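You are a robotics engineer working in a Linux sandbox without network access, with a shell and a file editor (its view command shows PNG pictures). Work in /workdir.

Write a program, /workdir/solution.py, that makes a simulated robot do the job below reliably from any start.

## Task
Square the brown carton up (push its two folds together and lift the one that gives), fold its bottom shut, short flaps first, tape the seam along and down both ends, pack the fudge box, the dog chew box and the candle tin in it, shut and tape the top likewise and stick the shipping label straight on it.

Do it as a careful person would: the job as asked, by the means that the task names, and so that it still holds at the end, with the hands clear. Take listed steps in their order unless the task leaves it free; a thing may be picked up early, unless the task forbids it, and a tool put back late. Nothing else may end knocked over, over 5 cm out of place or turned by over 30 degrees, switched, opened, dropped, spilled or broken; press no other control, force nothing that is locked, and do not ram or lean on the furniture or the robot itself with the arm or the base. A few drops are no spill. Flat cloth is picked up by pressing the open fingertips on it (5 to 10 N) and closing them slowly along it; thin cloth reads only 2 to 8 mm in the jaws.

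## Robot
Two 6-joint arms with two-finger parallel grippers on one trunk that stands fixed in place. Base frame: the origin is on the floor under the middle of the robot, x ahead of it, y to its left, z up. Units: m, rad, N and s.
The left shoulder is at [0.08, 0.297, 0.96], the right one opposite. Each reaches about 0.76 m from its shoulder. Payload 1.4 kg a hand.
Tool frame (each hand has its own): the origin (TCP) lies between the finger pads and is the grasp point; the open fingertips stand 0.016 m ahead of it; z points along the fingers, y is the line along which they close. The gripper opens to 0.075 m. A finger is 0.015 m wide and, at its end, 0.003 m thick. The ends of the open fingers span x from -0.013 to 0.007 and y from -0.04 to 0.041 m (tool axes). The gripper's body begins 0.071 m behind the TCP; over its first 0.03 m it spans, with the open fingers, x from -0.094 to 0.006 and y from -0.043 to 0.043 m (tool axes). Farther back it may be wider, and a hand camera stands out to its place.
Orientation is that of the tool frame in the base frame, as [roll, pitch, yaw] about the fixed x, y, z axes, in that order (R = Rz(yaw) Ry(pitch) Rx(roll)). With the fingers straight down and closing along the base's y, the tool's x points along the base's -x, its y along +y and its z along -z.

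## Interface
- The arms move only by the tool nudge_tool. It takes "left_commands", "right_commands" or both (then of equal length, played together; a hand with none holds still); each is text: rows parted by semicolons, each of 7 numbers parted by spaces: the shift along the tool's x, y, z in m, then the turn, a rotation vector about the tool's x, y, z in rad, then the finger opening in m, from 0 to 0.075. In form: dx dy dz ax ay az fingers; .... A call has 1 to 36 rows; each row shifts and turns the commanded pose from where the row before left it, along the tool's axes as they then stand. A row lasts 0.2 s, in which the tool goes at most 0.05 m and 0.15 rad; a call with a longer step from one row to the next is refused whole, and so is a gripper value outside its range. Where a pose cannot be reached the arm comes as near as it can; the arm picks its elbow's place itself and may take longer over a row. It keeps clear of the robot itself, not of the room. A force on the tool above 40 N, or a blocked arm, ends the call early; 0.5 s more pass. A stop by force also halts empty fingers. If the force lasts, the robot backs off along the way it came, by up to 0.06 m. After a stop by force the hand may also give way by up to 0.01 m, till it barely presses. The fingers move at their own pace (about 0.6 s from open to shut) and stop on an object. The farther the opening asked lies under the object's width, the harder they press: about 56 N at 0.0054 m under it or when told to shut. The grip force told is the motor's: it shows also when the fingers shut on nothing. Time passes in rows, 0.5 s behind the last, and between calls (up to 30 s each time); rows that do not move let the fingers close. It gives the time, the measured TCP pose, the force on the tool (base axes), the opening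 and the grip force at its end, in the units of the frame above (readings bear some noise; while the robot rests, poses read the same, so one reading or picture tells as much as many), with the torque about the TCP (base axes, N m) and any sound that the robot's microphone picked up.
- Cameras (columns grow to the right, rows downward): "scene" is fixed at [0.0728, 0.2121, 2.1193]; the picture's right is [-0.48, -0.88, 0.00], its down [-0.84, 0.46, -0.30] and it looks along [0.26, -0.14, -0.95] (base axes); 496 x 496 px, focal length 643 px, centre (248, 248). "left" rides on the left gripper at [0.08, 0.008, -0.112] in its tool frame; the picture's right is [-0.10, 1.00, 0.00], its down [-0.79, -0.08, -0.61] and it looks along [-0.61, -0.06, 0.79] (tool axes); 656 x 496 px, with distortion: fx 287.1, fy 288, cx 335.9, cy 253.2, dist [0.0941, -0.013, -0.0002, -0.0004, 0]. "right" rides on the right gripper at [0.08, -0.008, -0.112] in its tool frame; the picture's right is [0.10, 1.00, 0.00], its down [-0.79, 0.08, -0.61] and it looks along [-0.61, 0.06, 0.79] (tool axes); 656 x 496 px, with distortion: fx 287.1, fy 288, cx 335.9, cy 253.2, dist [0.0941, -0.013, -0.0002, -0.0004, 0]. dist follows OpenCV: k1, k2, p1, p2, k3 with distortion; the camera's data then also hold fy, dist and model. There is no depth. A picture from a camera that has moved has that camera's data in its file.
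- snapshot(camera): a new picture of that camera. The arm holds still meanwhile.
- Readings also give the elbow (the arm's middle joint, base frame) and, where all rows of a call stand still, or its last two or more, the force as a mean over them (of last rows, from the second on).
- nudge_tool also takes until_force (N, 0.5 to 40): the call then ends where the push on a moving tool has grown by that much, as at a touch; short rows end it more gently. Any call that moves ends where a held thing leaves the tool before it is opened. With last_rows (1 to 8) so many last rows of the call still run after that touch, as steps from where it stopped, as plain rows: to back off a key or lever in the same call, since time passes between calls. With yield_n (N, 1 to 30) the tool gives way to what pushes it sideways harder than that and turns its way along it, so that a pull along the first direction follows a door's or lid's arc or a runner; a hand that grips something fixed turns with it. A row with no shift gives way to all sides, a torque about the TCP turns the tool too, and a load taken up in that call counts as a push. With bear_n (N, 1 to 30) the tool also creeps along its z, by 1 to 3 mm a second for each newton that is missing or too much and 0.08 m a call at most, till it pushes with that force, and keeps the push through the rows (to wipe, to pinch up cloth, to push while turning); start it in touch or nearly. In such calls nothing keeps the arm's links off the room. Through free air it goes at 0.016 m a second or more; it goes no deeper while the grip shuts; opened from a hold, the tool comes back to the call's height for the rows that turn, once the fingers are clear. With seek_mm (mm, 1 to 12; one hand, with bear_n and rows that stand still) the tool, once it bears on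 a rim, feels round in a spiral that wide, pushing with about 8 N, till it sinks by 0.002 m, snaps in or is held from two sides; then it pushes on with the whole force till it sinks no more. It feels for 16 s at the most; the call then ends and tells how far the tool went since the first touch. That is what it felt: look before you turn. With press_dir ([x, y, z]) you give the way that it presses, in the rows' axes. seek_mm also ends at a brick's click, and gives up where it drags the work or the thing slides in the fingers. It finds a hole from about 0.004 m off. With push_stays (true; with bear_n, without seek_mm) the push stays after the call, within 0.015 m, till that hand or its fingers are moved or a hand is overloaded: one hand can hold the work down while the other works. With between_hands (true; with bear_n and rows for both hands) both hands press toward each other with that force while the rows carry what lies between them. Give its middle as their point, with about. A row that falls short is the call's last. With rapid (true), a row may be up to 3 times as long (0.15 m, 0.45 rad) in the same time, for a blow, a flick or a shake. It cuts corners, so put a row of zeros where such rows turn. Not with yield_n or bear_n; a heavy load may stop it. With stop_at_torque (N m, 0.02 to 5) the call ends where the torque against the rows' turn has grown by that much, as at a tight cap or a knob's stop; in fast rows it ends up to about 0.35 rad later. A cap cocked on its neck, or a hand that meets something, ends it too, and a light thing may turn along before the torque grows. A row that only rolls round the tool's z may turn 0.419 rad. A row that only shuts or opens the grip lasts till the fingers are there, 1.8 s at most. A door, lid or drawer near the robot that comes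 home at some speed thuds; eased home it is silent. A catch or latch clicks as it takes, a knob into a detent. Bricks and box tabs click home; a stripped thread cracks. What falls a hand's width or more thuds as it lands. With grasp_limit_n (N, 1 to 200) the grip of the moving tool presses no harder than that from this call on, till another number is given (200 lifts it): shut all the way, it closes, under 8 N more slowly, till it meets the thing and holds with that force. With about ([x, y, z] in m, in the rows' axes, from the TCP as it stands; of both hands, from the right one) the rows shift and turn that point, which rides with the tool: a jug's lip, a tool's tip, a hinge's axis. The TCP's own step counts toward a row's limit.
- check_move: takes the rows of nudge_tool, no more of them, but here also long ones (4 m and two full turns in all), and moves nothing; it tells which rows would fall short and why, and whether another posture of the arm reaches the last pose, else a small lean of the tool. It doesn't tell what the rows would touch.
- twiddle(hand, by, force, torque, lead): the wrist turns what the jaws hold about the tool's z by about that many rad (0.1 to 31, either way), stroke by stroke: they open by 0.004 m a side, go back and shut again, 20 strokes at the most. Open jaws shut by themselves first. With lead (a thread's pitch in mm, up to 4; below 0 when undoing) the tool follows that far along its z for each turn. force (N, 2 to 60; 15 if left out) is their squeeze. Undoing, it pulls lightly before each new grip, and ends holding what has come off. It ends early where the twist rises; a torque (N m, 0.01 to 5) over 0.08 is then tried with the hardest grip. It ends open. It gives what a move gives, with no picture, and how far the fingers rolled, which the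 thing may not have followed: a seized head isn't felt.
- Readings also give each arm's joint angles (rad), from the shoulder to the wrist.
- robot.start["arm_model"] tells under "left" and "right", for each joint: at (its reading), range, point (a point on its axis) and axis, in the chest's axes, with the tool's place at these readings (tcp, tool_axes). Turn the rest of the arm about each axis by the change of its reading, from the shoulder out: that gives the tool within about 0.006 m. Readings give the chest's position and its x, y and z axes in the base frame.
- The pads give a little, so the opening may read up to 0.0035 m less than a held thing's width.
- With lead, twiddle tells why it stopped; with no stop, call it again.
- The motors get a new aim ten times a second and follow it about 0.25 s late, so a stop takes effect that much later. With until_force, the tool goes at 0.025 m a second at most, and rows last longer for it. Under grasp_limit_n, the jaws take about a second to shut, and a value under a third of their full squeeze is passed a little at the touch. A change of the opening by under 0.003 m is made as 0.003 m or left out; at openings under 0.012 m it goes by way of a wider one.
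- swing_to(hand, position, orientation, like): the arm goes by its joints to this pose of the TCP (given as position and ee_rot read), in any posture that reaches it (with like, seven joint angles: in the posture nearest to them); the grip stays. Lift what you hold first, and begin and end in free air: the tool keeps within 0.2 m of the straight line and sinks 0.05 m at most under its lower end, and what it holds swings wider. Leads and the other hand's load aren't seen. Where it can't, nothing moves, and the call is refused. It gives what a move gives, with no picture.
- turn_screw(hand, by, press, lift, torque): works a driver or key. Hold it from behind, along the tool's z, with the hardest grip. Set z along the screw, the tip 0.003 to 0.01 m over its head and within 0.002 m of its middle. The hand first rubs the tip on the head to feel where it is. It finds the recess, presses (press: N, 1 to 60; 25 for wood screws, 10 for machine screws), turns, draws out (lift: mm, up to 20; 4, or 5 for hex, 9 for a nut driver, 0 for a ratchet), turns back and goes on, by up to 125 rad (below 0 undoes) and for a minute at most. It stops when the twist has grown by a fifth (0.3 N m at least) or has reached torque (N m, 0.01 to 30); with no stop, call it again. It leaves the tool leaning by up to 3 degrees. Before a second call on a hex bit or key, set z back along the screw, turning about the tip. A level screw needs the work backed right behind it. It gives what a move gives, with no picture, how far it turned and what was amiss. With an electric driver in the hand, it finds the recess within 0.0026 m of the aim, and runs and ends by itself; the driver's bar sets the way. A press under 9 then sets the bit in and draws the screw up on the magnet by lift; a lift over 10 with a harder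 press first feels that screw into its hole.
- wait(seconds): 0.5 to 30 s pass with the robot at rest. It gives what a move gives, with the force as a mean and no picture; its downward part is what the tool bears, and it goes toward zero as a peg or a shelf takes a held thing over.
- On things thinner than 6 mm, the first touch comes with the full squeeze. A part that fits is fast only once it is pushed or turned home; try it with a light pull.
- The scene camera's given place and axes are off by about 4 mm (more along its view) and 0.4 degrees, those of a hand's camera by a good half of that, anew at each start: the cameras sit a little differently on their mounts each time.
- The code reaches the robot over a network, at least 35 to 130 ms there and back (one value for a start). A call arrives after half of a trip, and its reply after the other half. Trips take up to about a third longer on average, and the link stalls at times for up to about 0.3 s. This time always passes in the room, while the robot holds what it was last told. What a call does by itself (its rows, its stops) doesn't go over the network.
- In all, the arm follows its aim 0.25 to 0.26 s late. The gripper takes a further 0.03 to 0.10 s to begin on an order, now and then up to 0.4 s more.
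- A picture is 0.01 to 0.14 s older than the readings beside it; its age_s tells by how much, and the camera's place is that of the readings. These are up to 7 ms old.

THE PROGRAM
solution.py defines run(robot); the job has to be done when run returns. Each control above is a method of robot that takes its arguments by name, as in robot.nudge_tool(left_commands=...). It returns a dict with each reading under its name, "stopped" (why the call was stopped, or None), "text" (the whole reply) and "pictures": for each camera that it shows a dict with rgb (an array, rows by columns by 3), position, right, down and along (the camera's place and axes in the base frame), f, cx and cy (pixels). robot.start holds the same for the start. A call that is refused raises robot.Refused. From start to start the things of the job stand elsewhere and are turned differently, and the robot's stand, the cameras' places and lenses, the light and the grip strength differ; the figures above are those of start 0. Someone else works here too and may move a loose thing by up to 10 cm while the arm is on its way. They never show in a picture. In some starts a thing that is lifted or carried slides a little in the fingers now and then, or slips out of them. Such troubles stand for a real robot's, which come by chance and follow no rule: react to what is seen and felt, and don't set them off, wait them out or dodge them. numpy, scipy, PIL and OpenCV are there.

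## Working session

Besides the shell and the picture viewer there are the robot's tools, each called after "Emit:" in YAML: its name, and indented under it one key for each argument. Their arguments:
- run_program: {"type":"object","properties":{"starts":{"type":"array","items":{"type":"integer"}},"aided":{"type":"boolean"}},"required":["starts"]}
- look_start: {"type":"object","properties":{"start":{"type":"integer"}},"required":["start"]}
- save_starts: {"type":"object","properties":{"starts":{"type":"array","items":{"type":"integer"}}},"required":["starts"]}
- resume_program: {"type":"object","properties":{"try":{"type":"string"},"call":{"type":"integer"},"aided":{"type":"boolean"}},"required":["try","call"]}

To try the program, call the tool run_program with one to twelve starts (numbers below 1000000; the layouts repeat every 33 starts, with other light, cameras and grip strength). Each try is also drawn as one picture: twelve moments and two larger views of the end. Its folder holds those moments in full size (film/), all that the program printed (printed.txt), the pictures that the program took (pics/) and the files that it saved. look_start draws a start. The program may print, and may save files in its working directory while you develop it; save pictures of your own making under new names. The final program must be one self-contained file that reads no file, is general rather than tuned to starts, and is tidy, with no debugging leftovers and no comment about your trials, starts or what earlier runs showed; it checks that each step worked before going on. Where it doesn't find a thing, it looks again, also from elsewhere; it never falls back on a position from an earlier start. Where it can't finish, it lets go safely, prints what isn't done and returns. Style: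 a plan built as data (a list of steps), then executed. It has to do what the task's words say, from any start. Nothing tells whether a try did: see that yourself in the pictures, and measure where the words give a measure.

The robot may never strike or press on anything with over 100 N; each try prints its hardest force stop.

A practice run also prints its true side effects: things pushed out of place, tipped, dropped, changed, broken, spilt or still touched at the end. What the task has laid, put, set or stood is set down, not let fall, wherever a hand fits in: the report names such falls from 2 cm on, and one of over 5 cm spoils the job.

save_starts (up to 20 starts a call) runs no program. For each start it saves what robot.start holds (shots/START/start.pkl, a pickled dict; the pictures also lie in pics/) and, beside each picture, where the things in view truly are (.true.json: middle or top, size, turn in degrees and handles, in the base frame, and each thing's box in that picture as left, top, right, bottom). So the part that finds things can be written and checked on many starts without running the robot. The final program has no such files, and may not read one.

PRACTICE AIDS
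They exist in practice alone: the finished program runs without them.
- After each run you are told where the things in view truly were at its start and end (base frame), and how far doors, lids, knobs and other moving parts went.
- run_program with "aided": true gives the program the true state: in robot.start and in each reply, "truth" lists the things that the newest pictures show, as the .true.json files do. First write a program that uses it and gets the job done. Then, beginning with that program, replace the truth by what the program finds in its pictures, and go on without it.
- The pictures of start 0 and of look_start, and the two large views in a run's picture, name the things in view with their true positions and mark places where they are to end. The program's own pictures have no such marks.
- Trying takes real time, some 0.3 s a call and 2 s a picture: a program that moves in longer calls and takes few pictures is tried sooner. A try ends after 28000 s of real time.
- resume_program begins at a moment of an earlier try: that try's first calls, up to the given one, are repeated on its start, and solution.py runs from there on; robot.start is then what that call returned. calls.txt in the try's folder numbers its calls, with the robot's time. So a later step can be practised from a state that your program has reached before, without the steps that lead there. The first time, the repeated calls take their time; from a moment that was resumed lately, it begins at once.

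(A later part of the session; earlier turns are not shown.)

```bash
cd /workdir; cat src/f_goods.py
```

```text
from e_carton import *

# ---------------------------------------------------------------- handling the goods and the tape gun

Good = namedtuple("Good", "hand height lean berth")
GOODS = {FUDGE: Good("left", 0.036, -20, (0.036, -0.055)), CHEWS: Good("left", 0.04, -20, (-0.036, -0.055)),
         TIN: Good("right", 0.04, -30, (0, 0.062))}
ROLLER, MIDDLE = np.array([0.14, -0.048, 0.029]), np.array([0.01, 0, 0.029])
TAPING_GRASP = tip([-0.055, -0.018, 0.005], dipped(X, 78), x=X)
MOVING_GRASPS = [tip([x, -0.018, 0.014], dipped(X, pitch), x=-X) for x in (-0.06, -0.08) for pitch in (90, 78, 66)]
RIGHTING_GRASPS = [tip(carried(ON_EDGE, [0.037, 0.01, 0.027]) - 0.031 * dipped(X, pitch), dipped(X, pitch), x=X)
                   for pitch in (85, 95, 105)]


def rolling(y, z, tilt):
    """The tape gun, nose down, with its roller at this place."""
    R = np.array([[0, 0, -1], [-sin(tilt), -cos(tilt), 0], [-cos(tilt), sin(tilt), 0]])
    return pose([0, y, z] - R @ ROLLER, R)


GUN_READY = frame([0.46, -0.36, 29]) @ rolling(0, 0.18, 0)


def grasp_of(name, heading, lean, offset=0.0):
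    """The hand on one of the goods, with its camera toward this heading."""
    R = axes(-UP * cos(lean) + level(heading) * sin(lean), x=level(heading))
    return pose(offset * level(heading) + UP * (GOODS[name].height - 0.006), R)


def grasps_of(name, leans):
    if name == TIN:
        return [grasp_of(name, heading, lean) for lean in leans for heading in range(0, 360, 30)]
    return [grasp_of(name, heading, lean, offset) for lean in leans for heading in (0, 180) for offset in (0.008, 0.022)]


def hand_for(name):
    return GOODS[name].hand if name in GOODS else "right"


def jaws_for(bench, name):
    return np.clip(max(THINGS[name].width, bench.things[name].width) + 0.018, 0.055, OPEN)


def best_grasp(bench, name, grasps, *places, others=None):
    """The grasp that is best in reach and clear of other things at all these places, or None."""
    others = bench.bodies(name) + bench.carton_body() if others is None else others
    best, rating = None, 0
    for H in grasps:
        poses = [frame(x) @ H for x in places]
        pieces = [np.vstack([p, p + UP * 0.06]) for T in poses for p in hand_pieces(T, jaws_for(bench, name))]
        clear = min(room(pieces, others), 0.012) - 0.002
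        if clear > 0:
            ease = min(bench.rig.ease(hand_for(name), *poses, *[shifted(T, UP * 0.05) for T in poses]), 0.17)
            if ease * clear > rating:
                best, rating = H, ease * clear
            if rating > 0.00169:
                break
    return best


def moved(name, before, now):
    """Whether two places of a thing differ by more than the open fingers allow."""
    return np.linalg.norm(np.r_[now[:2] - before[:2], 0.001 * wrap(now[2] - before[2], 360 if name == GUN else 180)]) > 0.012


def pick(bench, name, grasps, *also_at):
    """Hovers over a thing, lowers the fingers round it, grips if it is still there and gives the grasp."""
    rig, hand, hidden = bench.rig, hand_for(name), False
    for _ in range(5):
        seen = bench.place(name)
        H = best_grasp(bench, name, grasps, seen, *also_at)
        if H is None:
            raise Trouble("the hand has no room at the " + name)
        hover = shifted(frame(seen) @ H, UP * 0.075)
        bench.travel({hand: jaws_for(bench, name)}, **{hand: hover})
        bench.find(name, hand)
        now = bench.places[name].copy()
        if moved(name, seen, now):
            hidden = False
            continue
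        if gap(rig.aimed(hand), hover)[0] > 0.03:
            hidden = True
            bench.travel({hand: jaws_for(bench, name)}, **{hand: hover})
        now[2] = seen[2] + wrap(now[2] - seen[2], 180)
        T = frame(now) @ H
        rig.move(step=0.015, rest=1, **{hand: [shifted(T, UP * 0.045), T]})
        there = hidden or bench.spot(name, bench.look(hand), [now]) and not moved(name, now, bench.places[name])
        if there and rig.lag(hand) < 0.012:
            break
        hidden, bench.places[name] = not there, now
        rig.move(step=0.025, **{hand: shifted(T, UP * 0.075)})
    else:
        raise Trouble("the %s does not lie still" % name)
    rig.grip(200 if name == GUN else 15, **{hand: 0})
    bench.homes.setdefault(name, now)
    del bench.places[name]
    bench.held = Held(hand, name, H, now)
    check_held(bench)
    return H


def still_held(bench):
    return any(-0.007 < bench.rig.width(bench.held.hand) - thing.width < 0.005 for thing in postures(bench.held.name))


def check_held(bench):
    if not still_held(bench):
        raise Trouble("the %s is not between the fingers" % bench.held.name)


def loaded(bench, G, force=np.zeros(3)):
    """The pose to aim for so that the held thing rests at G, with this force on the tape gun's roller."""
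    hand, name, grasp, _ = bench.held
    return bench.rig.braced(hand, G @ grasp, (carried(G, MIDDLE), -UP * (5 if name == GUN else 1.5)), (carried(G, ROLLER), force))


def set_down(bench, place):
    """Lowers the held thing from just above a place on the board, lets go and looks where it lies."""
    rig, (hand, name, grasp, _) = bench.rig, bench.held
    T = frame(place) @ grasp
    rig.move(step=0.008, rest=1, **{hand: shifted(T, -UP * 0.002)})
    rig.grip(200, **{hand: jaws_for(bench, name)})
    bench.held = None
    bench.places[name] = bench.last_seen[name] = place.copy()
    rig.move(step=0.025, rest=1, **{hand: shifted(T, UP * 0.085)})
    bench.find(name, hand)
    if np.linalg.norm(bench.places[name][:2] - place[:2]) > 0.02:
        raise Trouble("the %s is not where it was put" % name)


def put_back(bench):
    """Takes the held thing back to where it was picked up."""
    rig, (hand, name, grasp, origin) = bench.rig, bench.held
    G = frame(origin)
    if name == GUN and (rig.at(hand) @ inverse(grasp))[2, 2] < 0.7:
        bench.travel(right=loaded(bench, GUN_READY))
        rig.move(turn=5.7, right=loaded(bench, shifted(G, UP * 0.13)))
    bench.travel(**{hand: loaded(bench, shifted(G, UP * 0.03))})
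    set_down(bench, origin)


def way_out(bench):
    """The shortest shift along the board after which the thing just gripped can be lifted freely."""
    own, others = bench.body(bench.held.name, bench.held.origin), bench.bodies() + bench.carton_body()
    shifts = [level(heading) * distance for distance in (0, 0.025, 0.05) for heading in range(0, 360, 45)]
    return max(shifts, key=lambda d: min(room([np.vstack([p + d / 2, p + d]) for p in own], others), 0.003) +
               min(room([np.vstack([p + d, p + d + UP * 0.1]) for p in own], others), 0.006))


def carry(bench, name, grasps, target):
    """Lifts a thing just clear of the others, and sets it down at another place on the board."""
    rig, hand = bench.rig, hand_for(name)
    H = pick(bench, name, grasps, target)
    start, end, out = frame(bench.held.origin) @ H, frame(target) @ H, way_out(bench)
    swept = [np.vstack([p + out, q]) for p, q in zip(bench.load(hand, start), bench.load(hand, end))]
    passed = [p[:, 2].max() - BOARD for p in bench.bodies() + bench.carton_body() if room(swept, [p]) < 0.01]
    height = UP * (max(passed, default=0) + 0.02)
    rig.move(step=0.015, turn=4.6, rest=1, **{hand: [shifted(start, UP * 0.008), shifted(start, out + UP * 0.008),
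                                                     shifted(start, out + height), shifted(end, height)]})
    check_held(bench)
    set_down(bench, target)


def on_board(bench, pieces, overhang):
    corners = carried(inverse(frame(bench.board)), np.vstack(pieces))
    return (np.abs(corners[:, :2]) < np.array([0.185, 0.46]) + overhang).all()


def places_near(bench, x, headings):
    """Places all over the board, the nearest to x first."""
    grid = itertools.product(np.arange(-0.16, 0.17, 0.02), np.arange(-0.44, 0.45, 0.02))
    spots = [carried(frame(bench.board), [a, b, 0])[:2] for a, b in grid]
    places = [np.r_[spot, heading] for spot in spots for heading in headings(spot)]
    return sorted(places, key=lambda p: np.linalg.norm((p - x) * [1, 1, 0.0007]))


def set_aside(bench, name, needed):
    """Moves one of the goods to the nearest place that is not needed and from which it can be packed."""
    here, grasps = bench.places[name], grasps_of(name, (0, -20, 20, 35))
    grasps = [H for H in grasps if best_grasp(bench, name, [H], here) is not None]
    taken = needed + bench.bodies(name) + bench.carton_body()
    for x in places_near(bench, here, lambda _: [here[2]] if name == TIN else here[2] + np.arange(-90, 91, 30)):
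        pieces = bench.body(name, x)
        if grasps and on_board(bench, pieces, 0) and room(pieces, taken) > 0.018 \
                and best_grasp(bench, name, grasps_of(name, [GOODS[name].lean]), x) is not None \
                and best_grasp(bench, name, grasps, x) is not None:
            return carry(bench, name, grasps, x)
    raise Trouble("there is no free place for the " + name)


def gun_berth(bench):
    """The nearest place where the tape gun lies so that the wrist can take it for taping."""
    shoulder, home = bench.rig.arm["right"].points[0], bench.homes.get(GUN, bench.place(GUN))
    busy = [carried(frame(work_spot(bench.board, purpose)), drum(0, 0, 0.19, (0, 0.2))) for purpose in ("taping", "folding")]
    for x in places_near(bench, home, lambda spot: [heading_of(spot - shoulder[:2]) + 68]):
        pieces = body(THINGS[GUN], x)
        if on_board(bench, pieces[1:], 0.01) and room(pieces, busy) > 0.01 \
                and best_grasp(bench, GUN, [TAPING_GRASP], x, others=[]) is not None \
                and best_grasp(bench, GUN, MOVING_GRASPS, x, home, others=[]) is not None:
            return x
    raise Trouble("the tape gun is out of reach")


def lay_gun_flat(bench):
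    """If the tape gun stands on edge, lifts it, rolls it back onto its side and slips the fingers off it."""
    rig, shoulder = bench.rig, bench.rig.arm["right"].points[0]
    bench.place(GUN)
    if bench.things[GUN] is not TIPPED[GUN]:
        return
    H = pick(bench, GUN, RIGHTING_GRASPS)
    leaning = pose(0.065 * Y, rot(X, -17)) @ pose(-0.065 * Y) @ inverse(ON_EDGE)
    others = bench.bodies() + bench.carton_body()
    for x in places_near(bench, bench.homes[GUN], lambda spot: heading_of(spot - shoulder[:2]) - np.arange(60, 151, 30)):
        pieces, down = body(THINGS[GUN], x), frame(x) @ leaning @ H
        off = shifted(down, -0.085 * level(heading_of(down[:3, 2])))
        if on_board(bench, pieces, 0) and room(pieces + hand_pieces(down, OPEN) + hand_pieces(off, OPEN), others) > 0.02 \
                and rig.ease("right", down, off, shifted(down, UP * 0.1)) > 0.05 \
                and best_grasp(bench, GUN, MOVING_GRASPS, x, bench.homes[GUN]) is not None:
            break
    else:
        raise Trouble("there is no free place for the tape gun")
    rig.move(step=0.02, right=shifted(rig.aimed("right"), UP * 0.12))
    bench.travel(right=loaded(bench, shifted(frame(x) @ leaning, UP * 0.06)))
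    rig.move(step=0.008, rest=1, right=down)
    check_held(bench)
    bench.held, bench.things[GUN], bench.last_seen[GUN] = None, THINGS[GUN], x
    rig.grip(right=OPEN)
    rig.move(step=0.012, right=off)
    rig.move(step=0.02, right=shifted(off, UP * 0.12))
    carry(bench, GUN, MOVING_GRASPS, gun_berth(bench))


def flat_target(bench):
    """Where the flat carton has to lie for squaring: where it is, if the hands can work there."""
    feeder = bench.body(LABEL, bench.place(LABEL))
    middle = bench.board + [np.clip(0.44 - bench.board[0], -0.08, -0.03), -0.01, 0]
    for x, leeway, ease in ((bench.carton, 0.003, 0.08), (middle, 0.02, 0.2)):
        C = frame(under_wall(x))
        if abs(x[2]) < 10 and x[0] < min(0.5, bench.board[0] + 0.04) and bench.rig.ease("right", C @ fold_finger(0.3, 33)) > ease \
                and room(hand_pieces(C @ stop_finger(0.13, -0.002, 38), 0), feeder) > leeway:
            return x
    return middle + [0, -0.025, 0]


def make_room(bench):
    """Moves goods out of the way of the work, and slides the flat carton to where it can be squared."""
    for _ in range(7):
        flat = flat_target(bench)
        C, W = frame(under_wall(flat)), frame(work_spot(bench.board, "squaring") + UP * flat[2])
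        needed = [np.vstack(FLAT(x)["brown"]) for x in np.linspace(bench.carton, flat, 7)]
        needed += hand_pieces(C @ stop_finger(0.13, -0.002, 38), 0) + hand_pieces(C @ fold_finger(0.43, 0), 0)
        needed += hand_pieces(W @ stop_finger(0.125, 0.009, 55), 0)
        needed += [np.vstack([carried(T, box((-0.137, 0.137), (-0.15, 0.125), (0, 0.1))) for T in (C, W)])]
        needed += [carried(frame(work_spot(bench.board, purpose)), drum(0, 0, 0.16, (0, 0.2)))
                   for purpose in ("folding", "taping", "packing")]
        berth = gun_berth(bench)
        needed += bench.body(GUN, berth) + hand_pieces(frame(berth) @ TAPING_GRASP, jaws_for(bench, GUN))
        in_way = [name for name in GOODS if room(bench.body(name, bench.place(name)), needed) < 0.006]
        if in_way:
            free = [name for name in in_way if best_grasp(bench, name, grasps_of(name, (0, -20, 20)), bench.places[name]) is not None]
            set_aside(bench, (free + in_way)[0], needed)
        elif flat is not bench.carton:
            drag(bench, flat)
            bench.find_carton()
        else:
            return
    raise Trouble("things stay in the way")


def pack(bench, name):
    """Takes one of the goods and sets it down in its berth on the carton's floor."""
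    rig, good = bench.rig, GOODS[name]
    hand, grasps = good.hand, grasps_of(name, [good.lean])
    bench.park(*[h for h in HANDS if h != hand])
    if name not in bench.places and is_packed(bench, name):
        return
    if best_grasp(bench, name, grasps, bench.place(name)) is None:
        set_aside(bench, name, [])
    H = pick(bench, name, grasps)
    start, out = frame(bench.held.origin) @ H, way_out(bench)
    C = frame(bench.carton, 0.008) @ pose([0, 0, 0], rot(UP, SIDE[hand] * 90 - heading_of(H[:3, 0])))
    across, along = good.berth

    def inside(x, y, z, load=1.5):
        T = shifted(C, rot(UP, bench.carton[2]) @ [x, y, z]) @ H
        return rig.braced(hand, T, (T[:3, 3], -UP * load))
    entry = along + SIDE[hand] * 0.008
    rig.move(step=0.02, **{hand: [shifted(start, UP * 0.008), shifted(start, out + UP * 0.008), shifted(start, out + UP * 0.05)]})
    check_held(bench)
    rig.move(rest=1, **{hand: [shifted(start, out + UP * 0.225), inside(0, entry, 0.22)]})
    check_held(bench)
    rig.move(step=0.02, rest=1, **{hand: [inside(0, entry, 0.12), inside(across / 3.6, entry, 0.065)]})
    rig.move(step=0.012, rest=1, **{hand: [inside(across, along, 0.05), inside(across, along, 0.01), inside(across, along, -0.006, 0)]})
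    check_held(bench)
    bench.held = None
    rig.grip(200, **{hand: rig.width(hand) + 0.009})
    rig.move(step=0.02, **{hand: [inside(0.95 * across, along, 0.04, 0), inside(0, entry, 0.08, 0), inside(0, entry, 0.22, 0)]})
    if not is_packed(bench, name):
        raise Trouble("the %s is not in the carton" % name)


def is_packed(bench, name):
    """Looks into the carton, and tells whether the thing lies there below the rim."""
    hand, C = GOODS[name].hand, frame(bench.carton)
    bench.watch([hand], carried(C, [0, GOODS[name].berth[1], 0.04]), (-0.04, 0.1, 0.32))
    view, = bench.look(hand)
    inner = view.cover([carried(C, box((-0.083, 0.083), (-0.118, 0.118), (0.008, 0.05)))])
    return np.sum(inner * view.free * (view.like(THINGS[name].colour) > 0)) > 250
```

```bash
cd /workdir; cat src/e_carton.py
```

```text
from d_bench import *

# ---------------------------------------------------------------- handling the carton

TAPING_HEADING = 55


def in_step(*moments):
    """Turns a sequence of {hand: pose} into a path for each hand."""
    return {hand: [moment[hand] for moment in moments] for hand in moments[0]}


def raised(moment, height):
    return {hand: shifted(T, UP * height) for hand, T in moment.items()}


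def work_spot(board, purpose):
    """Where on this board both arms reach the carton well: x, y, heading."""
    if purpose == "squaring":
        return np.array([min(0.483, board[0] + 0.075), min(-0.11, board[1] - 0.02), 0])
    x, y, heading, overhang = {"folding": (0.43, -0.06, 0, 0.09), "taping": (0.43, -0.11, TAPING_HEADING, 0.09),
                               "turning": (0.44, -0.09, 10, 0.1), "packing": (0.41, -0.06, 6, 0.13)}[purpose]
    return np.array([np.clip(x, board[0] - overhang, board[0] + 0.015), y, heading])


def stop_finger(y, z, lean):
    """The left fingertips as a stop for the left fold."""
    return tip([-0.005, y, z], [0.35, -sin(lean), -cos(lean)], x=-X)


def fold_finger(span, angle):
    """The right fingertips at the right fold, this far from the left fold and this steeply above it."""
    lean = 15 - 0.4 * angle
    return tip([0, 0.12 - span * cos(angle), span * sin(angle) - 0.002], [0.15, sin(lean), -cos(lean)], x=-X)


def corner_finger(walls):
    """The right fingertips at the upper right corner of the lying carton."""
    return tip([0, -0.125 - 0.17 * cos(walls), 0.17 * sin(walls) - 0.008], [0.2, 0, -1], x=-X)


def drag(bench, target):
    """Slides the flat carton to a place under the fingertips of both hands."""
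    rig, start = bench.rig, bench.carton
    middle = (start[2] + target[2]) / 2

    def hands(share, force, height=0.0):
        x = start + share * (target - start)
        spots = {h: frame(x, 0.011 + height)[:3, 3] + SIDE[h] * 0.1 * level(90 + x[2] - middle) for h in HANDS}
        return {h: rig.pushing(h, tip(spots[h], dipped(level(-SIDE[h] * 50), 58), x=-UP), -UP * force) for h in HANDS}
    bench.travel({h: 0 for h in HANDS}, **hands(0, 0, 0.05))
    rig.move(step=0.012, rest=1, **in_step(hands(0, 0), hands(0, 7)))
    rig.move(step=0.012, turn=4, rest=2, **in_step(*[hands(share, 7) for share in np.linspace(0, 1, 7)]))
    rig.move(step=0.02, **in_step(hands(1, 0), hands(1, 0, 0.08)))
    bench.carton = target


def square_up(bench):
    """Pushes the two folds together, lifts the right one and bends the walls over till they stay."""
    rig = bench.rig
    if bench.shape is lying:
        return
    for _ in range(4):
        C, seen = frame(under_wall(bench.carton)), bench.carton
        down = {"left": C @ stop_finger(0.13, -0.002, 38), "right": C @ fold_finger(0.43, 0)}
        bench.travel({h: 0 for h in HANDS}, **raised(down, 0.09))
        bench.find_carton(here=True)
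        if np.linalg.norm((bench.carton - seen) * [1, 1, 0.003]) < 0.01:
            break
    C = frame(under_wall(bench.carton))
    down = {"left": C @ stop_finger(0.13, -0.002, 38), "right": C @ fold_finger(0.43, 0)}
    rig.move(step=0.02, jaws={h: 0 for h in HANDS}, **in_step(raised(down, 0.04), down))
    bench.may_have_opened = True
    bench.way_back = [{"right": C @ fold_finger(0.42, 28)}, {"right": C @ fold_finger(0.47, 20)},
                      {"left": C @ stop_finger(0.14, 0.004, 38)}, {"left": C @ stop_finger(0.16, 0.07, 38)}]
    rig.move(step=0.008, left=C @ stop_finger(0.105, -0.002, 38), right=C @ fold_finger(0.39, 0))
    rig.move(step=0.015, right=[C @ fold_finger(0.39, angle) for angle in (4, 15, 25, 30)])
    for span in (0.37, 0.35, 0.34, *np.arange(0.33, 0.23, -0.005)):
        rig.move(step=0.025, right=C @ fold_finger(span, min(35, 56 - 75 * span)))
        if span < 0.29 and rig.lag("right") < 0.05:
            break
    else:
        raise Trouble("the folds do not give")
    bench.may_have_opened, bench.way_back = False, []
    bench.shape, bench.carton = lying, np.r_[under_wall(bench.carton), 88]
    overbend(bench, 10)


def overbend(bench, seconds):
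    """Slides the opened carton to where there is room, holds its walls past square and measures how they rest."""
    rig, spot = bench.rig, work_spot(bench.board, "squaring") + UP * bench.carton[2]
    rig.move(step=0.01, left=frame(bench.carton) @ stop_finger(0.117, 0.012, 38))
    C, bench.carton = frame(spot), np.r_[spot, 88]
    rig.move(step=0.01, left=C @ stop_finger(0.117, 0.012, 38), right=C @ fold_finger(0.28, 35))
    rig.move(step=0.01, turn=3.5, left=C @ stop_finger(0.117, 0.009, 55), right=C @ corner_finger(95))
    rig.move(step=0.01, right=[C @ corner_finger(walls) for walls in (110, 120, 128)])
    rig.wait(seconds)
    back = [corner_finger(walls) for walls in (115, 100, 85, 75)] + [shifted(corner_finger(70), [0, -0.05, 0.03])]
    rig.move(step=0.015, right=[C @ T for T in back])
    rig.move(left=C @ stop_finger(0.167, 0.09, 55))
    bench.find_carton()


def true_up(bench):
    """Bends the walls over again as long as they rest short of square."""
    for _ in range(3):
        if bench.carton[3] > 84:
            break
        C, walls = frame(bench.carton), bench.carton[3]
        beside = C @ shifted(corner_finger(walls), [0, -0.035, -0.006])
        bench.travel({h: 0 for h in HANDS}, left=C @ stop_finger(0.14, 0.07, 38), right=shifted(beside, UP * 0.04))
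        bench.rig.move(step=0.015, left=[C @ stop_finger(y, -0.002, 38) for y in (0.13, 0.117)], right=[beside] * 2)
        bench.rig.move(step=0.01, right=[C @ shifted(corner_finger(angle), -0.006 * UP) for angle in np.linspace(walls, 88, 6)])
        overbend(bench, min(0.7 * (89 - walls), 12))
    if bench.carton[3] <= 84:
        raise Trouble("the walls spring back too far")


def stand_up(bench):
    """Takes the lying carton by its upper flap and stands it on its far end."""
    if bench.shape is not lying:
        return
    rig, C, walls = bench.rig, frame(bench.carton), bench.carton[3]
    flap = np.array([-0.108, -0.17 * cos(walls), 0.17 * sin(walls)])
    spot = work_spot(bench.board, "folding")

    def hand(point, pitch):
        return pose(point, rot(Y, pitch) @ axes(level(20), y=-UP))

    def hanging(tilt, height=0.0):
        return frame(spot) @ hand([-0.077, -0.02, height] + rot(Y, tilt) @ [-0.243, 0, 0.17], 76)
    bench.travel({"right": 0.06}, left=PARKED["left"], right=C @ hand(flap + [-0.075, -0.08, 0.06], 45))
    rig.move(step=0.025, rest=1, right=[C @ hand(flap + [-0.06, -0.02, 0.022], 35), C @ hand(flap + UP * 0.005, 25)])
    rig.move(step=0.006, rest=1, jaws={"right": 0.025}, right=C @ hand(flap + [0.002, 0.003, 0.022], 25))
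    rig.move(step=0.018, rest=1, jaws={"right": 0}, right=C @ hand(flap + [0.02, 0.02, 0.09], 25))
    bench.check_grip("right", 0.001, 0.007, "the flap")
    bench.way_back = [{"right": C @ hand(flap + [0.01, 0.01, 0.04], 25)}]
    rig.move(step=0.02, turn=5, rest=2, right=[C @ hand(flap + [0.02, 0.04, 0.14], 45), hanging(65, 0.025)])
    bench.shape, bench.carton, bench.way_back = Standing(INVERTED), np.r_[spot, 88, 0, 0, 0, 0], [{"right": hanging(90)}]
    rig.move(step=0.015, rest=2, right=[hanging(tilt) for tilt in range(65, 91, 5)])
    bench.way_back = []
    rig.grip(right=0.04)
    rig.move(right=[shifted(hanging(90), d) for d in ([-0.01, -0.02, 0.06], [-0.07, -0.2, 0.08])])
    bench.find_carton()


def fold_short_flaps(bench):
    """Folds both short flaps in at once, each with one finger's pad, so that their pushes cancel."""
    rig, C = bench.rig, frame(bench.carton, bench.shape.hinge - 0.0035)

    def hands(angle, lead, away=0.0):
        poses = {}
        for hand in HANDS:
            outward = Y * SIDE[hand]
            along, out = flap_axes(outward, angle)
            pad = outward * (0.122 + away) + 0.066 * along - lead * out - 0.015 * X
            poses[hand] = C @ tip(pad + 0.0225 * dipped(-outward, 52 - 90), dipped(-outward, 52), x=-X)
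        return poses
    bench.travel({h: 0.045 for h in HANDS}, **raised(hands(0, -0.035), 0.05))
    rig.move(rest=1, **hands(0, -0.018))
    for angles in ((0, 10, 20, 30, 45), (60, 75, 90, 105)):
        rig.move(step=0.012, rest=1, **in_step(*[hands(angle, min(0.022, angle / 1000)) for angle in angles]))
    jammed = max(map(rig.lag, HANDS)) > 0.05
    rig.move(step=0.02, **in_step(hands(100, 0), hands(80, 0), raised(hands(40, 0, 0.05), 0.04)))
    if not jammed:
        bench.carton[[4, 6]] = 60
    bench.find_carton(steps=(0.01, 0.01, 4, 6, 0, 0, 0, 0))
    if jammed or abs(bench.carton[3] - 90) > 8:
        raise Trouble("the short flaps jam")


def fold_long_flaps(bench):
    """Holds the short flaps down, and creases the long ones over them by their side edges."""
    rig, C = bench.rig, frame(bench.carton, bench.shape.hinge)

    def pinch(hand, angle, lean, height, inset):
        side = SIDE[hand]
        along, _ = flap_axes(-side * X, angle)
        point = -side * 0.087 * X + side * (0.12 - inset) * Y + height * along
        return C @ tip(point, -side * Y * cos(lean) - along * sin(lean), x=-side * along)

    def easiest(hand, leans):
        return max(leans, key=lambda lean: rig.ease(hand, *[pinch(hand, a, lean, 0.06, 0.033) for a in (10, 45, 82)]))
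    near_lean, far_lean = easiest("left", (-15, -5, 5, 15)), easiest("right", (20, 28, 36, 45))

    def low(angle, height, force=0.0, inset=0.058):
        return rig.pushing("left", pinch("left", angle, 18, height, inset), -UP * force)

    def near(angle, inset=0.033, rise=0.0):
        return shifted(pinch("left", angle, near_lean, 0.056, inset), UP * rise)

    def far(angle, inset=0.033, rise=0.0):
        return shifted(pinch("right", angle, far_lean, 0.06, inset), UP * rise)

    def holder(y, z, x=0.028):
        return C @ tip([x, -y, z], dipped(Y, 48), x=-Y)
    now = np.clip(bench.carton[5], -15, 20)
    bench.travel({"left": 0.04, "right": 0}, left=shifted(low(now, 0.05, inset=-0.04), UP * 0.06), right=holder(0.09, 0.15))
    rig.move(rest=1, left=[low(now, 0.05, inset=-0.04), low(now, 0.05, inset=0.05)],
             right=[holder(0.07, 0.08), holder(0.065, 0.045)])
    rig.move(step=0.012, rest=1, jaws={"left": 0.015}, left=low(max(now, 0), 0.002, 2.5), right=holder(0.06, -0.012))
    if max(rig.fingertips(hand)[2] for hand in HANDS) > C[2, 3] + 0.016:
        raise Trouble("the short flaps do not go down")
    rig.grip(left=0)
    bench.way_back = [{"left": low(0, 0.002)},
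                      {"right": [holder(0.07, 0.09), holder(-0.05, 0.07), holder(-0.055, -0.022)], "jaws": {"right": 0}},
                      {"left": low(0, 0.05), "jaws": {"left": 0.015}}]
    bench.check_grip("left", 0.001, 0.007, "the near flap")
    rig.move(turn=4.6, rest=1, left=[low(angle, 0.002, 3.5) for angle in (15, 30, 46)])
    if rig.lag("left") > 0.035:
        raise Trouble("the near flap jams")
    rig.move(rest=1, jaws={"right": 0.045},
             right=[holder(0.08, 0.05), holder(0.17, 0.09, 0.07), far(3, -0.04, 0.02), far(3)])
    rig.grip(right=0)
    bench.check_grip("right", 0.001, 0.007, "the far flap")
    rig.move(turn=5.2, right=[far(angle, rise=-0.008) for angle in (12, 22, 34, 48, 64, 84)],
             left=[low(angle, 0.002, 3) for angle in (46, 45, 39, 32, 28, 26)])
    bench.way_back = []
    rig.move(turn=5.7, jaws={"left": 0.02}, left=low(22, 0.005), right=far(62))
    rig.move(step=0.02, rest=1, jaws={"left": 0.04}, left=[low(20, 0.03, inset=0.035), near(18)], right=[far(54), far(50)])
    rig.grip(left=0)
    bench.check_grip("left", 0.001, 0.007, "the near flap")
    rig.move(turn=5.2, rest=1, left=[near(angle, rise=-0.006) for angle in (28, 46, 64, 84)])
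    rig.move(turn=5.7, jaws={h: 0.012 for h in HANDS}, left=near(50), right=far(48))
    rig.move(jaws={h: 0.02 for h in HANDS}, left=[near(46, -0.03), near(30, -0.06, 0.08)],
             right=[far(46, -0.03), far(30, -0.06, 0.08)])
    bench.carton[4:] = 86, 38, 86, 38
    bench.find_carton(steps=(0.01, 0.01, 4, 0, 0, 0, 0, 0))


def press_long_flaps(bench):
    """Presses both long flaps flat, so that they stay low enough for one hand to hold them."""
    rig, C = bench.rig, frame(bench.carton, bench.shape.hinge)

    def hands(angle, force=0.0, away=0.0):
        poses = {}
        for hand in HANDS:
            side = SIDE[hand]
            along, out = flap_axes(-side * X, angle)
            T = C @ tip(side * np.array([-0.087, 0.045, 0]) + 0.062 * along + (0.003 + away) * out,
                        dipped(-side * Y, 50), x=side * Y)
            poses[hand] = rig.pushing(hand, T, -C[:3, :3] @ out * force)
        return poses
    bench.travel({h: 0 for h in HANDS}, **raised(hands(35, away=0.025), 0.06))
    rig.move(**hands(35, away=0.02))
    rig.move(step=0.012, rest=2, **in_step(hands(40), hands(55, 2), hands(70, 5), hands(85, 9), hands(98, 12)))
    flat = max(rig.fingertips(hand)[2] for hand in HANDS) < C[2, 3] + 0.012
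    rig.move(step=0.02, **in_step(hands(90), hands(70), hands(50, away=0.005), raised(hands(45, away=0.015), 0.04)))
    bench.carton[[5, 7]] = 50
    bench.find_carton(steps=(0.01, 0.01, 4, 0, 0, 0, 0, 0))
    if not flat:
        raise Trouble("the long flaps do not go flat")


def slide(bench, purpose):
    """Takes two opposite corners between the open fingers and slides the carton to its work spot."""
    rig, target = bench.rig, work_spot(bench.board, purpose)
    height, squeeze = (0.125, 2.5) if bench.shape.hinge == INVERTED else (0.072, 6)
    for _ in range(3):
        start = bench.carton[:3].copy()
        if np.linalg.norm((start - target) * [1, 1, 0.003]) < 0.025:
            return

        def hands(share, clearance, force):
            x, poses = start + share * (target - start), {}
            C = frame(x, height)
            for hand in HANDS:
                corner = SIDE[hand] * np.array([HALF_WIDTH, HALF_LENGTH, 0])
                facing = level(max(-125, -102 - x[2]) if hand == "left" else min(55, 92 - x[2]))
                point = corner + unit(corner) * clearance - SIDE[hand] * 0.03 * np.abs(np.cross(UP, facing))
                T = C @ tip(point - 0.005 * facing, dipped(facing, 46), x=-UP)
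                poses[hand] = rig.pushing(hand, T, -C[:3, :3] @ unit(corner) * force)
            return poses
        bench.travel({h: 0.06 for h in HANDS}, **raised(hands(0, 0.07, 0), 0.13))
        rig.move(**hands(0, 0.045, 0))
        rig.move(step=0.015, rest=1, **in_step(hands(0, 0, 0), hands(0, 0, squeeze)))
        rig.move(step=0.015, turn=4.6, rest=2, **in_step(*[hands(share, 0, squeeze) for share in (0.25, 0.5, 0.75, 1)]))
        bench.carton[:3] = target
        rig.move(step=0.02, **in_step(hands(1, 0, 0), hands(1, 0.04, 0), raised(hands(1, 0.05, 0), 0.13)))
        bench.find_carton()
    raise Trouble("the carton does not go to its place")


def turn_over(bench):
    """Lifts the carton between both hands, rolls it over with the left wrist and sets it down."""
    if bench.shape.hinge == UPRIGHT:
        return
    rig, spot = bench.rig, work_spot(bench.board, "packing")
    start, aloft, end = np.r_[bench.carton[:3], 0.119], np.array([0.44, -0.08, 13, 0.252]), np.r_[spot, 0.07]
    up = np.array([0, 0, 0, 1])

    def hands(x, roll, pitch, force=10.0, clearance=0.0):
        C = frame(x, x[3])
        R = rot(X, pitch) @ rot(Y, roll) @ axes(-Y, x=-UP)
        upper = 0.024 * (pitch > 0) * UP
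        spots = {"left": Y * (0.124 + clearance) + upper, "right": -Y * (0.126 + clearance)}
        poses = {"left": C @ tip(spots["left"] - rot(X, pitch) @ upper, R[:, 2], x=R[:, 0]),
                 "right": tip(carried(C, spots["right"]), dipped(level(88), 30 + 8 * (pitch >= 30)), x=-X)}
        return {h: rig.braced(h, T, (carried(C, spots[h]), force * (SIDE[h] * C[:3, 1] - 0.055 * UP)))
                for h, T in poses.items()}
    bench.travel({"left": 0.045, "right": 0}, **hands(start + 0.13 * up, -90, 30, 0, 0.06))
    rig.move(**hands(start, -90, 15, 0, 0.03))
    rig.move(step=0.012, rest=1, **in_step(hands(start, -90, 15, 0), hands(start, -90, 15)))
    bench.way_back = [hands(start, -90, 15)]
    rig.move(step=0.01, rest=1, **hands(start + 0.03 * up, -90, 12))
    rig.move(step=0.015, turn=4.6, rest=1, **in_step(hands((start + aloft) / 2 + 0.02 * up, -90, 5), hands(aloft, -90, 0)))
    rig.move(turn=6.9, rest=1, **in_step(*[hands(aloft, roll, 0) for roll in range(-60, 91, 30)]))
    bench.shape, bench.carton, bench.way_back = Standing(UPRIGHT), np.r_[spot, 90, 0, 0, 0, 0], [hands(end, 90, 30)]
    rig.move(step=0.02, turn=4.6, rest=1, **in_step(hands(aloft - [0, 0, 3, 0.06], 90, 15), hands(end + 0.03 * up, 90, 30)))
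    rig.move(step=0.008, rest=1, **hands(end - 0.008 * up, 90, 30))
    bench.way_back = []
    rig.move(step=0.02, **in_step(hands(end, 90, 30, 0), hands(end + 0.01 * up, 90, 30, 0, 0.03),
                                  hands(end + 0.2 * up, 90, 30, 0, 0.07)))
    bench.find_carton()
```

```bash
cd /workdir; cat src/d_bench.py src/h_plan.py
```

```text
from c_see import *

# ---------------------------------------------------------------- what the robot knows of the bench

Shot = namedtuple("Shot", "camera view joints widths")
PARKED = {h: pose([0.28, SIDE[h] * 0.44, 1.08], axes(dipped(X, 65), x=-X)) for h in HANDS}
VANTAGES = [(-0.08, 0.35, 0.3), (-0.16, 0.26, 0.34), (0.0, 0.3, 0.26)]
SURVEY = [(-0.14, 0.3, 1.1, -0.05, -90), (0.05, 0.1, 1.05, 0.1, -90), (-0.14, 0.05, 1.05, 0.1, -45),
          (-0.05, 0.15, 1.05, -0.05, -45), (-0.14, 0.2, 1.15, -0.05, 0), (-0.14, 0.15, 1.1, 0, 135)]
WELL_SEEN = 0.45
Held = namedtuple("Held", "hand name grasp origin")


class Bench:
    """Keeps track of the carton and the other things, and takes the hands safely past them."""

    def __init__(self, robot):
        self.rig = Rig(robot)
        self.calibration, self.grey = Calibration(self.rig.model), {}
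        self.board, self.things, self.places, self.last_seen = None, dict(THINGS), {}, {}
        self.shape, self.carton, self.may_have_opened = FLAT, None, False
        self.held, self.homes, self.way_back = None, {}, []

    def carton_body(self):
        return [] if self.carton is None else self.shape(self.carton)["brown"]

    def body(self, name, x):
        return body(self.things[name], x)

    def bodies(self, *left_out):
        return [p for name, x in self.places.items() if name not in left_out for p in self.body(name, x)]

    def load(self, hand, T):
        """The pieces of what this hand holds, with the hand at T."""
        if not self.held or self.held.hand != hand:
            return []
        return [carried(T @ inverse(self.held.grasp), piece) for piece in self.things[self.held.name].body]

    def travel(self, jaws=None, **targets):
        """Takes the hands up, over whatever is in their way, and down to these poses."""
        paths = {}
        for hand, T in targets.items():
            now = self.rig.aimed(hand)
            ends = [np.vstack(hand_pieces(P, OPEN) + self.load(hand, P)) for P in (now, T)]
            way = np.vstack(ends) * [1, 1, 0]
            below = [p[:, 2].max() for p in self.carton_body() + self.bodies() if apart(way, p * [1, 1, 0]) < 0.03]
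            floor = max(below, default=BOARD) + 0.03
            raised = [shifted(P, UP * max(0, floor - end[:, 2].min())) for P, end in zip((now, T), ends)]
            paths[hand] = raised + [T]
        self.rig.move(jaws=jaws, rest=1, **paths)

    def park(self, *hands):
        if hands:
            self.travel({h: OPEN for h in hands}, **{h: PARKED[h] for h in hands})

    def check_grip(self, hand, least, most, what):
        if not least < self.rig.width(hand) < most:
            raise Trouble("%s is not between the %s fingers" % (what, hand))

    def shoot(self, camera):
        view = View(self.rig.robot.snapshot(camera=camera)["pictures"][camera], self.grey.get(camera))
        self.grey[camera] = view.grey
        return Shot(camera, view, {h: self.rig.joints(h) for h in HANDS}, {h: self.rig.width(h) for h in HANDS})

    def develop(self, shot):
        """The shot's view from the camera's true place, with the robot's own parts left out."""
        view, pieces = copy.copy(shot.view), []
        view.place = self.calibration.place(shot.camera, view.place, shot.joints.get(shot.camera))
        for hand, q in shot.joints.items():
            arm = self.calibration.arm[hand]
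            parts = hand_pieces(arm.fk(q), shot.widths[hand])
            pieces += parts[:3] if hand == shot.camera else parts + link_pieces(arm, q)
        view = view.without(pieces)
        if shot.camera in HANDS:
            view.free[335:] = 0
        return view

    def look(self, *cameras):
        return [self.develop(self.shoot(camera)) for camera in cameras]

    def watch(self, hands, target, vantage, turn=0.0):
        """Points the hands' cameras at the target, each from its own side."""
        poses = {}
        for hand in hands:
            eye = target + rot(UP, turn) @ np.multiply(vantage, [1, SIDE[hand], 1])
            choices = [aim(np.clip(eye, [0.24, -0.55, 0], [0.52, 0.55, 2]) + UP * rise, target) for rise in (0, 0.05, 0.1)]
            poses[hand] = next((T for T in choices if room(hand_pieces(T, OPEN), self.carton_body()) > 0.02), choices[-1])
        self.travel({h: OPEN for h in hands}, **poses)

    def survey(self):
        """Calibrates the arms and cameras on the flat carton, and finds all things."""
        self.park(*HANDS)
        self.rig.anchor(*HANDS)
        shots = [self.shoot("scene")]
        board, carton = self.first_sight(shots[0])
        for hand in HANDS:
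            side = SIDE[hand]
            for ahead, aside, height, offset, roll in SURVEY:
                eye = np.array([0.205 + carton[0] / 2 + ahead, carton[1] / 2 + side * aside, height])
                target = np.array([carton[0], carton[1] + side * offset, BOARD])
                self.rig.move(rest=1, **{hand: aim(eye, target, rot(target - eye, side * roll) @ -X)})
                shots.append(self.shoot(hand))
            self.park(hand)
        shots.append(self.shoot("scene"))
        self.calibration = Calibration(self.rig.model)
        sightings = [Sighting(s.camera, s.view.place, s.joints.get(s.camera),
                              resect(self.develop(s), carton, board, 0.05 if s.camera in HANDS else 0)) for s in shots]
        self.carton, self.board, misfit = self.calibration.solve(sightings, carton, board)
        good = [s.camera for s, m in zip(sightings, misfit) if m < 15 and s.fit.support > 0.35]
        if min(map(good.count, HANDS)) < 5 or misfit[[0, -1]].max() > 20:
            raise Trouble("the views of the flat carton disagree")
        self.rig.arm = dict(self.calibration.arm)
        views = [self.develop(shot) for shot in shots]
        self.places = {}
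        for name in THINGS:
            self.spot(name, views)
        for name in THINGS:
            self.place(name)

    def first_sight(self, shot):
        """Finds the board and the flat carton on it, in the scene's picture or else with a hand's camera."""
        for hand in (None, *HANDS):
            if hand:
                self.watch([hand], np.array([0.47, -0.07, BOARD]), (-0.17, 0.2, 0.45))
                shot = self.shoot(hand)
                self.park(hand)
            views = [self.develop(shot)]
            board = scan(views, PACKING_BOARD, 0, 0.016, (0.48, -0.05), 0.25, np.arange(-9, 10, 1.5))
            board = refine(views, PACKING_BOARD, board, [0.02, 0.02, 3])
            carton = refine(views, FLAT, scan(views, FLAT, 0.01, 0.016, board.x, 0.2, range(-60, 120, 3)), [0.02, 0.02, 4])
            if min(board.support, carton.support) > WELL_SEEN:
                return board.x, carton.x
        raise Trouble("the flat carton is not to be seen")

    def guesses(self, name, views):
        """Places at which a thing may be: where it was, and what fits best near there and anywhere."""
        thing, was = THINGS[name], self.last_seen.get(name)
        for centre, reach in [(was, 0.16)] * (was is not None) + [(self.board, 0.55)]:
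            yield scan(views, rigid(**{thing.colour: thing.pieces}), thing.level, 0.009, centre, reach, thing.headings)
        if was is not None:
            yield was

    def spot(self, name, views, guesses=None):
        """Searches these views for a thing on the board, and tells whether it is there."""
        for x in guesses or self.guesses(name, views):
            near = [v.without(self.carton_body() + self.bodies(name), frame(x)[:3, 3]) for v in views]
            fits = []
            for thing in postures(name):
                shape, turn = rigid(**{thing.colour: thing.pieces}), 4 * (len(thing.headings) > 1)
                fits.append((refine(near, shape, climb(near, shape, x, [0.004, 0.004, turn]), [0.01, 0.01, 2 * turn + 1e-3]), thing))
            fit, thing = max(fits, key=lambda f: f[0].support)
            if fit.support > WELL_SEEN and doubt(fit) < 0.0035:
                self.things[name], self.places[name], self.last_seen[name] = thing, fit.x, fit.x
                return True
        return False

    def find(self, name, hand=None):
        """Looks for a thing: with the given hand from where it is, then from other places."""
        if hand and self.spot(name, self.look(hand)):
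            return
        spread = [self.board + [ahead, aside, 0] for ahead in (-0.1, 0.08) for aside in (0.3, 0, -0.3)]
        for x in [self.last_seen.get(name, self.board)] + spread:
            looking = "left" if x[1] > self.board[1] else "right"
            self.park(*[h for h in HANDS if h != looking and self.rig.opening[h] == OPEN])
            self.watch([looking], frame(x)[:3, 3], (min(-0.1, 0.36 - x[0]), 0.03, 0.35))
            if self.spot(name, self.look(looking)) or self.spot(name, self.look("scene")):
                if looking != hand:
                    self.park(looking)
                return
        raise Trouble("the %s is not to be seen" % name)

    def place(self, name):
        """Where a thing lies on the board."""
        if name not in self.places:
            self.find(name)
        return self.places[name]

    def fit_carton(self, views, steps):
        views = [v.without(self.bodies()) for v in views]

        def fitted(shape, x):
            coarse, spread = np.array([steps, (0.02, 0.02, 5, 6, 10, 10, 10, 10)])[:, :len(x)]
            x = climb(views, shape, x, coarse * (np.arange(len(x)) < 3))
            return refine(views, shape, climb(views, shape, x, coarse / 2), spread)
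        shape, fit = self.shape, fitted(self.shape, self.carton)
        if self.may_have_opened:
            opened = fitted(lying, np.r_[under_wall(self.carton), 20])
            if opened.x[3] > 10 and opened.support > fit.support:
                shape, fit = lying, opened
        if fit.support > 0.33 and doubt(fit) < 0.003:
            self.shape, self.carton, self.may_have_opened = shape, fit.x, False
            return True
        return False

    def find_carton(self, hands=HANDS, here=False, steps=(0.02, 0.02, 8, 10, 0, 0, 0, 0)):
        """Measures the carton anew, starting from what is expected; gives the views."""
        height = np.vstack(self.carton_body())[:, 2].max() - BOARD
        for vantage in [None] * here + VANTAGES:
            if vantage:
                self.watch(hands, frame(self.carton, 0.01)[:3, 3], vantage + UP * 0.35 * height, self.carton[2] / 2)
            views = self.look(*HANDS, "scene")
            if self.fit_carton(views, steps):
                return views
        raise Trouble("the carton is not as expected")

    def find_carton_anew(self):
        """Measures the carton and its flaps after a mishap."""
        self.find_carton(steps=(0.03, 0.03, 12, 10, 12, 12, 12, 12))
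from g_tape import *

# ---------------------------------------------------------------- the plan

Step = namedtuple("Step", "words action arguments", defaults=[()])
TRIES = 4
PLAN = [Step("calibrate and find the things", Bench.survey),
        Step("make room", make_room),
        Step("square the carton up", square_up),
        Step("set the walls square", true_up),
        Step("stand the carton bottom up", stand_up),
        Step("fold the short bottom flaps", fold_short_flaps),
        Step("fold the long bottom flaps", fold_long_flaps),
        Step("press them flat", press_long_flaps),
        Step("turn the carton for taping", slide, ["taping"]),
        Step("tape the bottom", tape_seam),
        Step("turn the carton back", slide, ["turning"]),
        Step("turn the carton over", turn_over),
        Step("pack the fudge box", pack, [FUDGE]),
        Step("pack the dog chew box", pack, [CHEWS]),
        Step("pack the candle tin", pack, [TIN]),
        Step("fold the short top flaps", fold_short_flaps),
        Step("fold the long top flaps", fold_long_flaps),
        Step("press them flat", press_long_flaps),
        Step("turn the carton for taping", slide, ["taping"]),
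        Step("tape the top", tape_seam),
        Step("put the tape gun back", return_gun),
        Step("peel the label off", peel_label),
        Step("lay it on the carton", lay_label),
        Step("press it on", press_label),
        Step("clear the hands", Bench.park, HANDS)]


def let_go(bench):
    """Sets down whatever the hands hold, and takes them clear of the work."""
    rig, way_back, bench.way_back = bench.rig, bench.way_back, []
    for move in way_back:
        rig.move(step=0.015, turn=5, rest=1, **move)
    holding = [bench.held.hand] if bench.held and still_held(bench) else []
    bench.held = bench.held if holding else None
    ways = {h: shifted(rig.at(h), 0.04 * (UP - rig.at(h)[:3, 2])) for h in HANDS if h not in holding}
    rig.move(jaws={h: min(OPEN, max(0.035, rig.width(h) + 0.012)) for h in ways}, grasp_limit=200, **{h: rig.at(h) for h in ways})
    rig.move(step=0.015, **ways)
    bench.park(*ways)
    if holding:
        put_back(bench)
        bench.park(*holding)
    rig.anchor(*HANDS)


def attempt(bench, action, *arguments):
    """Gives what went wrong in the action, or None."""
    try:
        action(bench, *arguments)
    except (Trouble, bench.rig.robot.Refused) as trouble:
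        return str(trouble)
    return None


def perform(bench, step):
    """Does one step; if it goes wrong, lets go, looks at the carton again and tries anew."""
    for _ in range(TRIES):
        problem = attempt(bench, step.action, *step.arguments)
        if not problem:
            break
        any(attempt(bench, let_go) is None for _ in range(TRIES))
        if step is not PLAN[0] and attempt(bench, Bench.find_carton_anew):
            break
    return problem


def run(robot):
    bench = Bench(robot)
    for index, step in enumerate(PLAN):
        problem = perform(bench, step)
        if problem:
            print("Stopped, since %s. Not done: %s." % (problem, "; ".join(s.words for s in PLAN[index:])))
            return
    print("The carton is packed, taped and labelled.")
```

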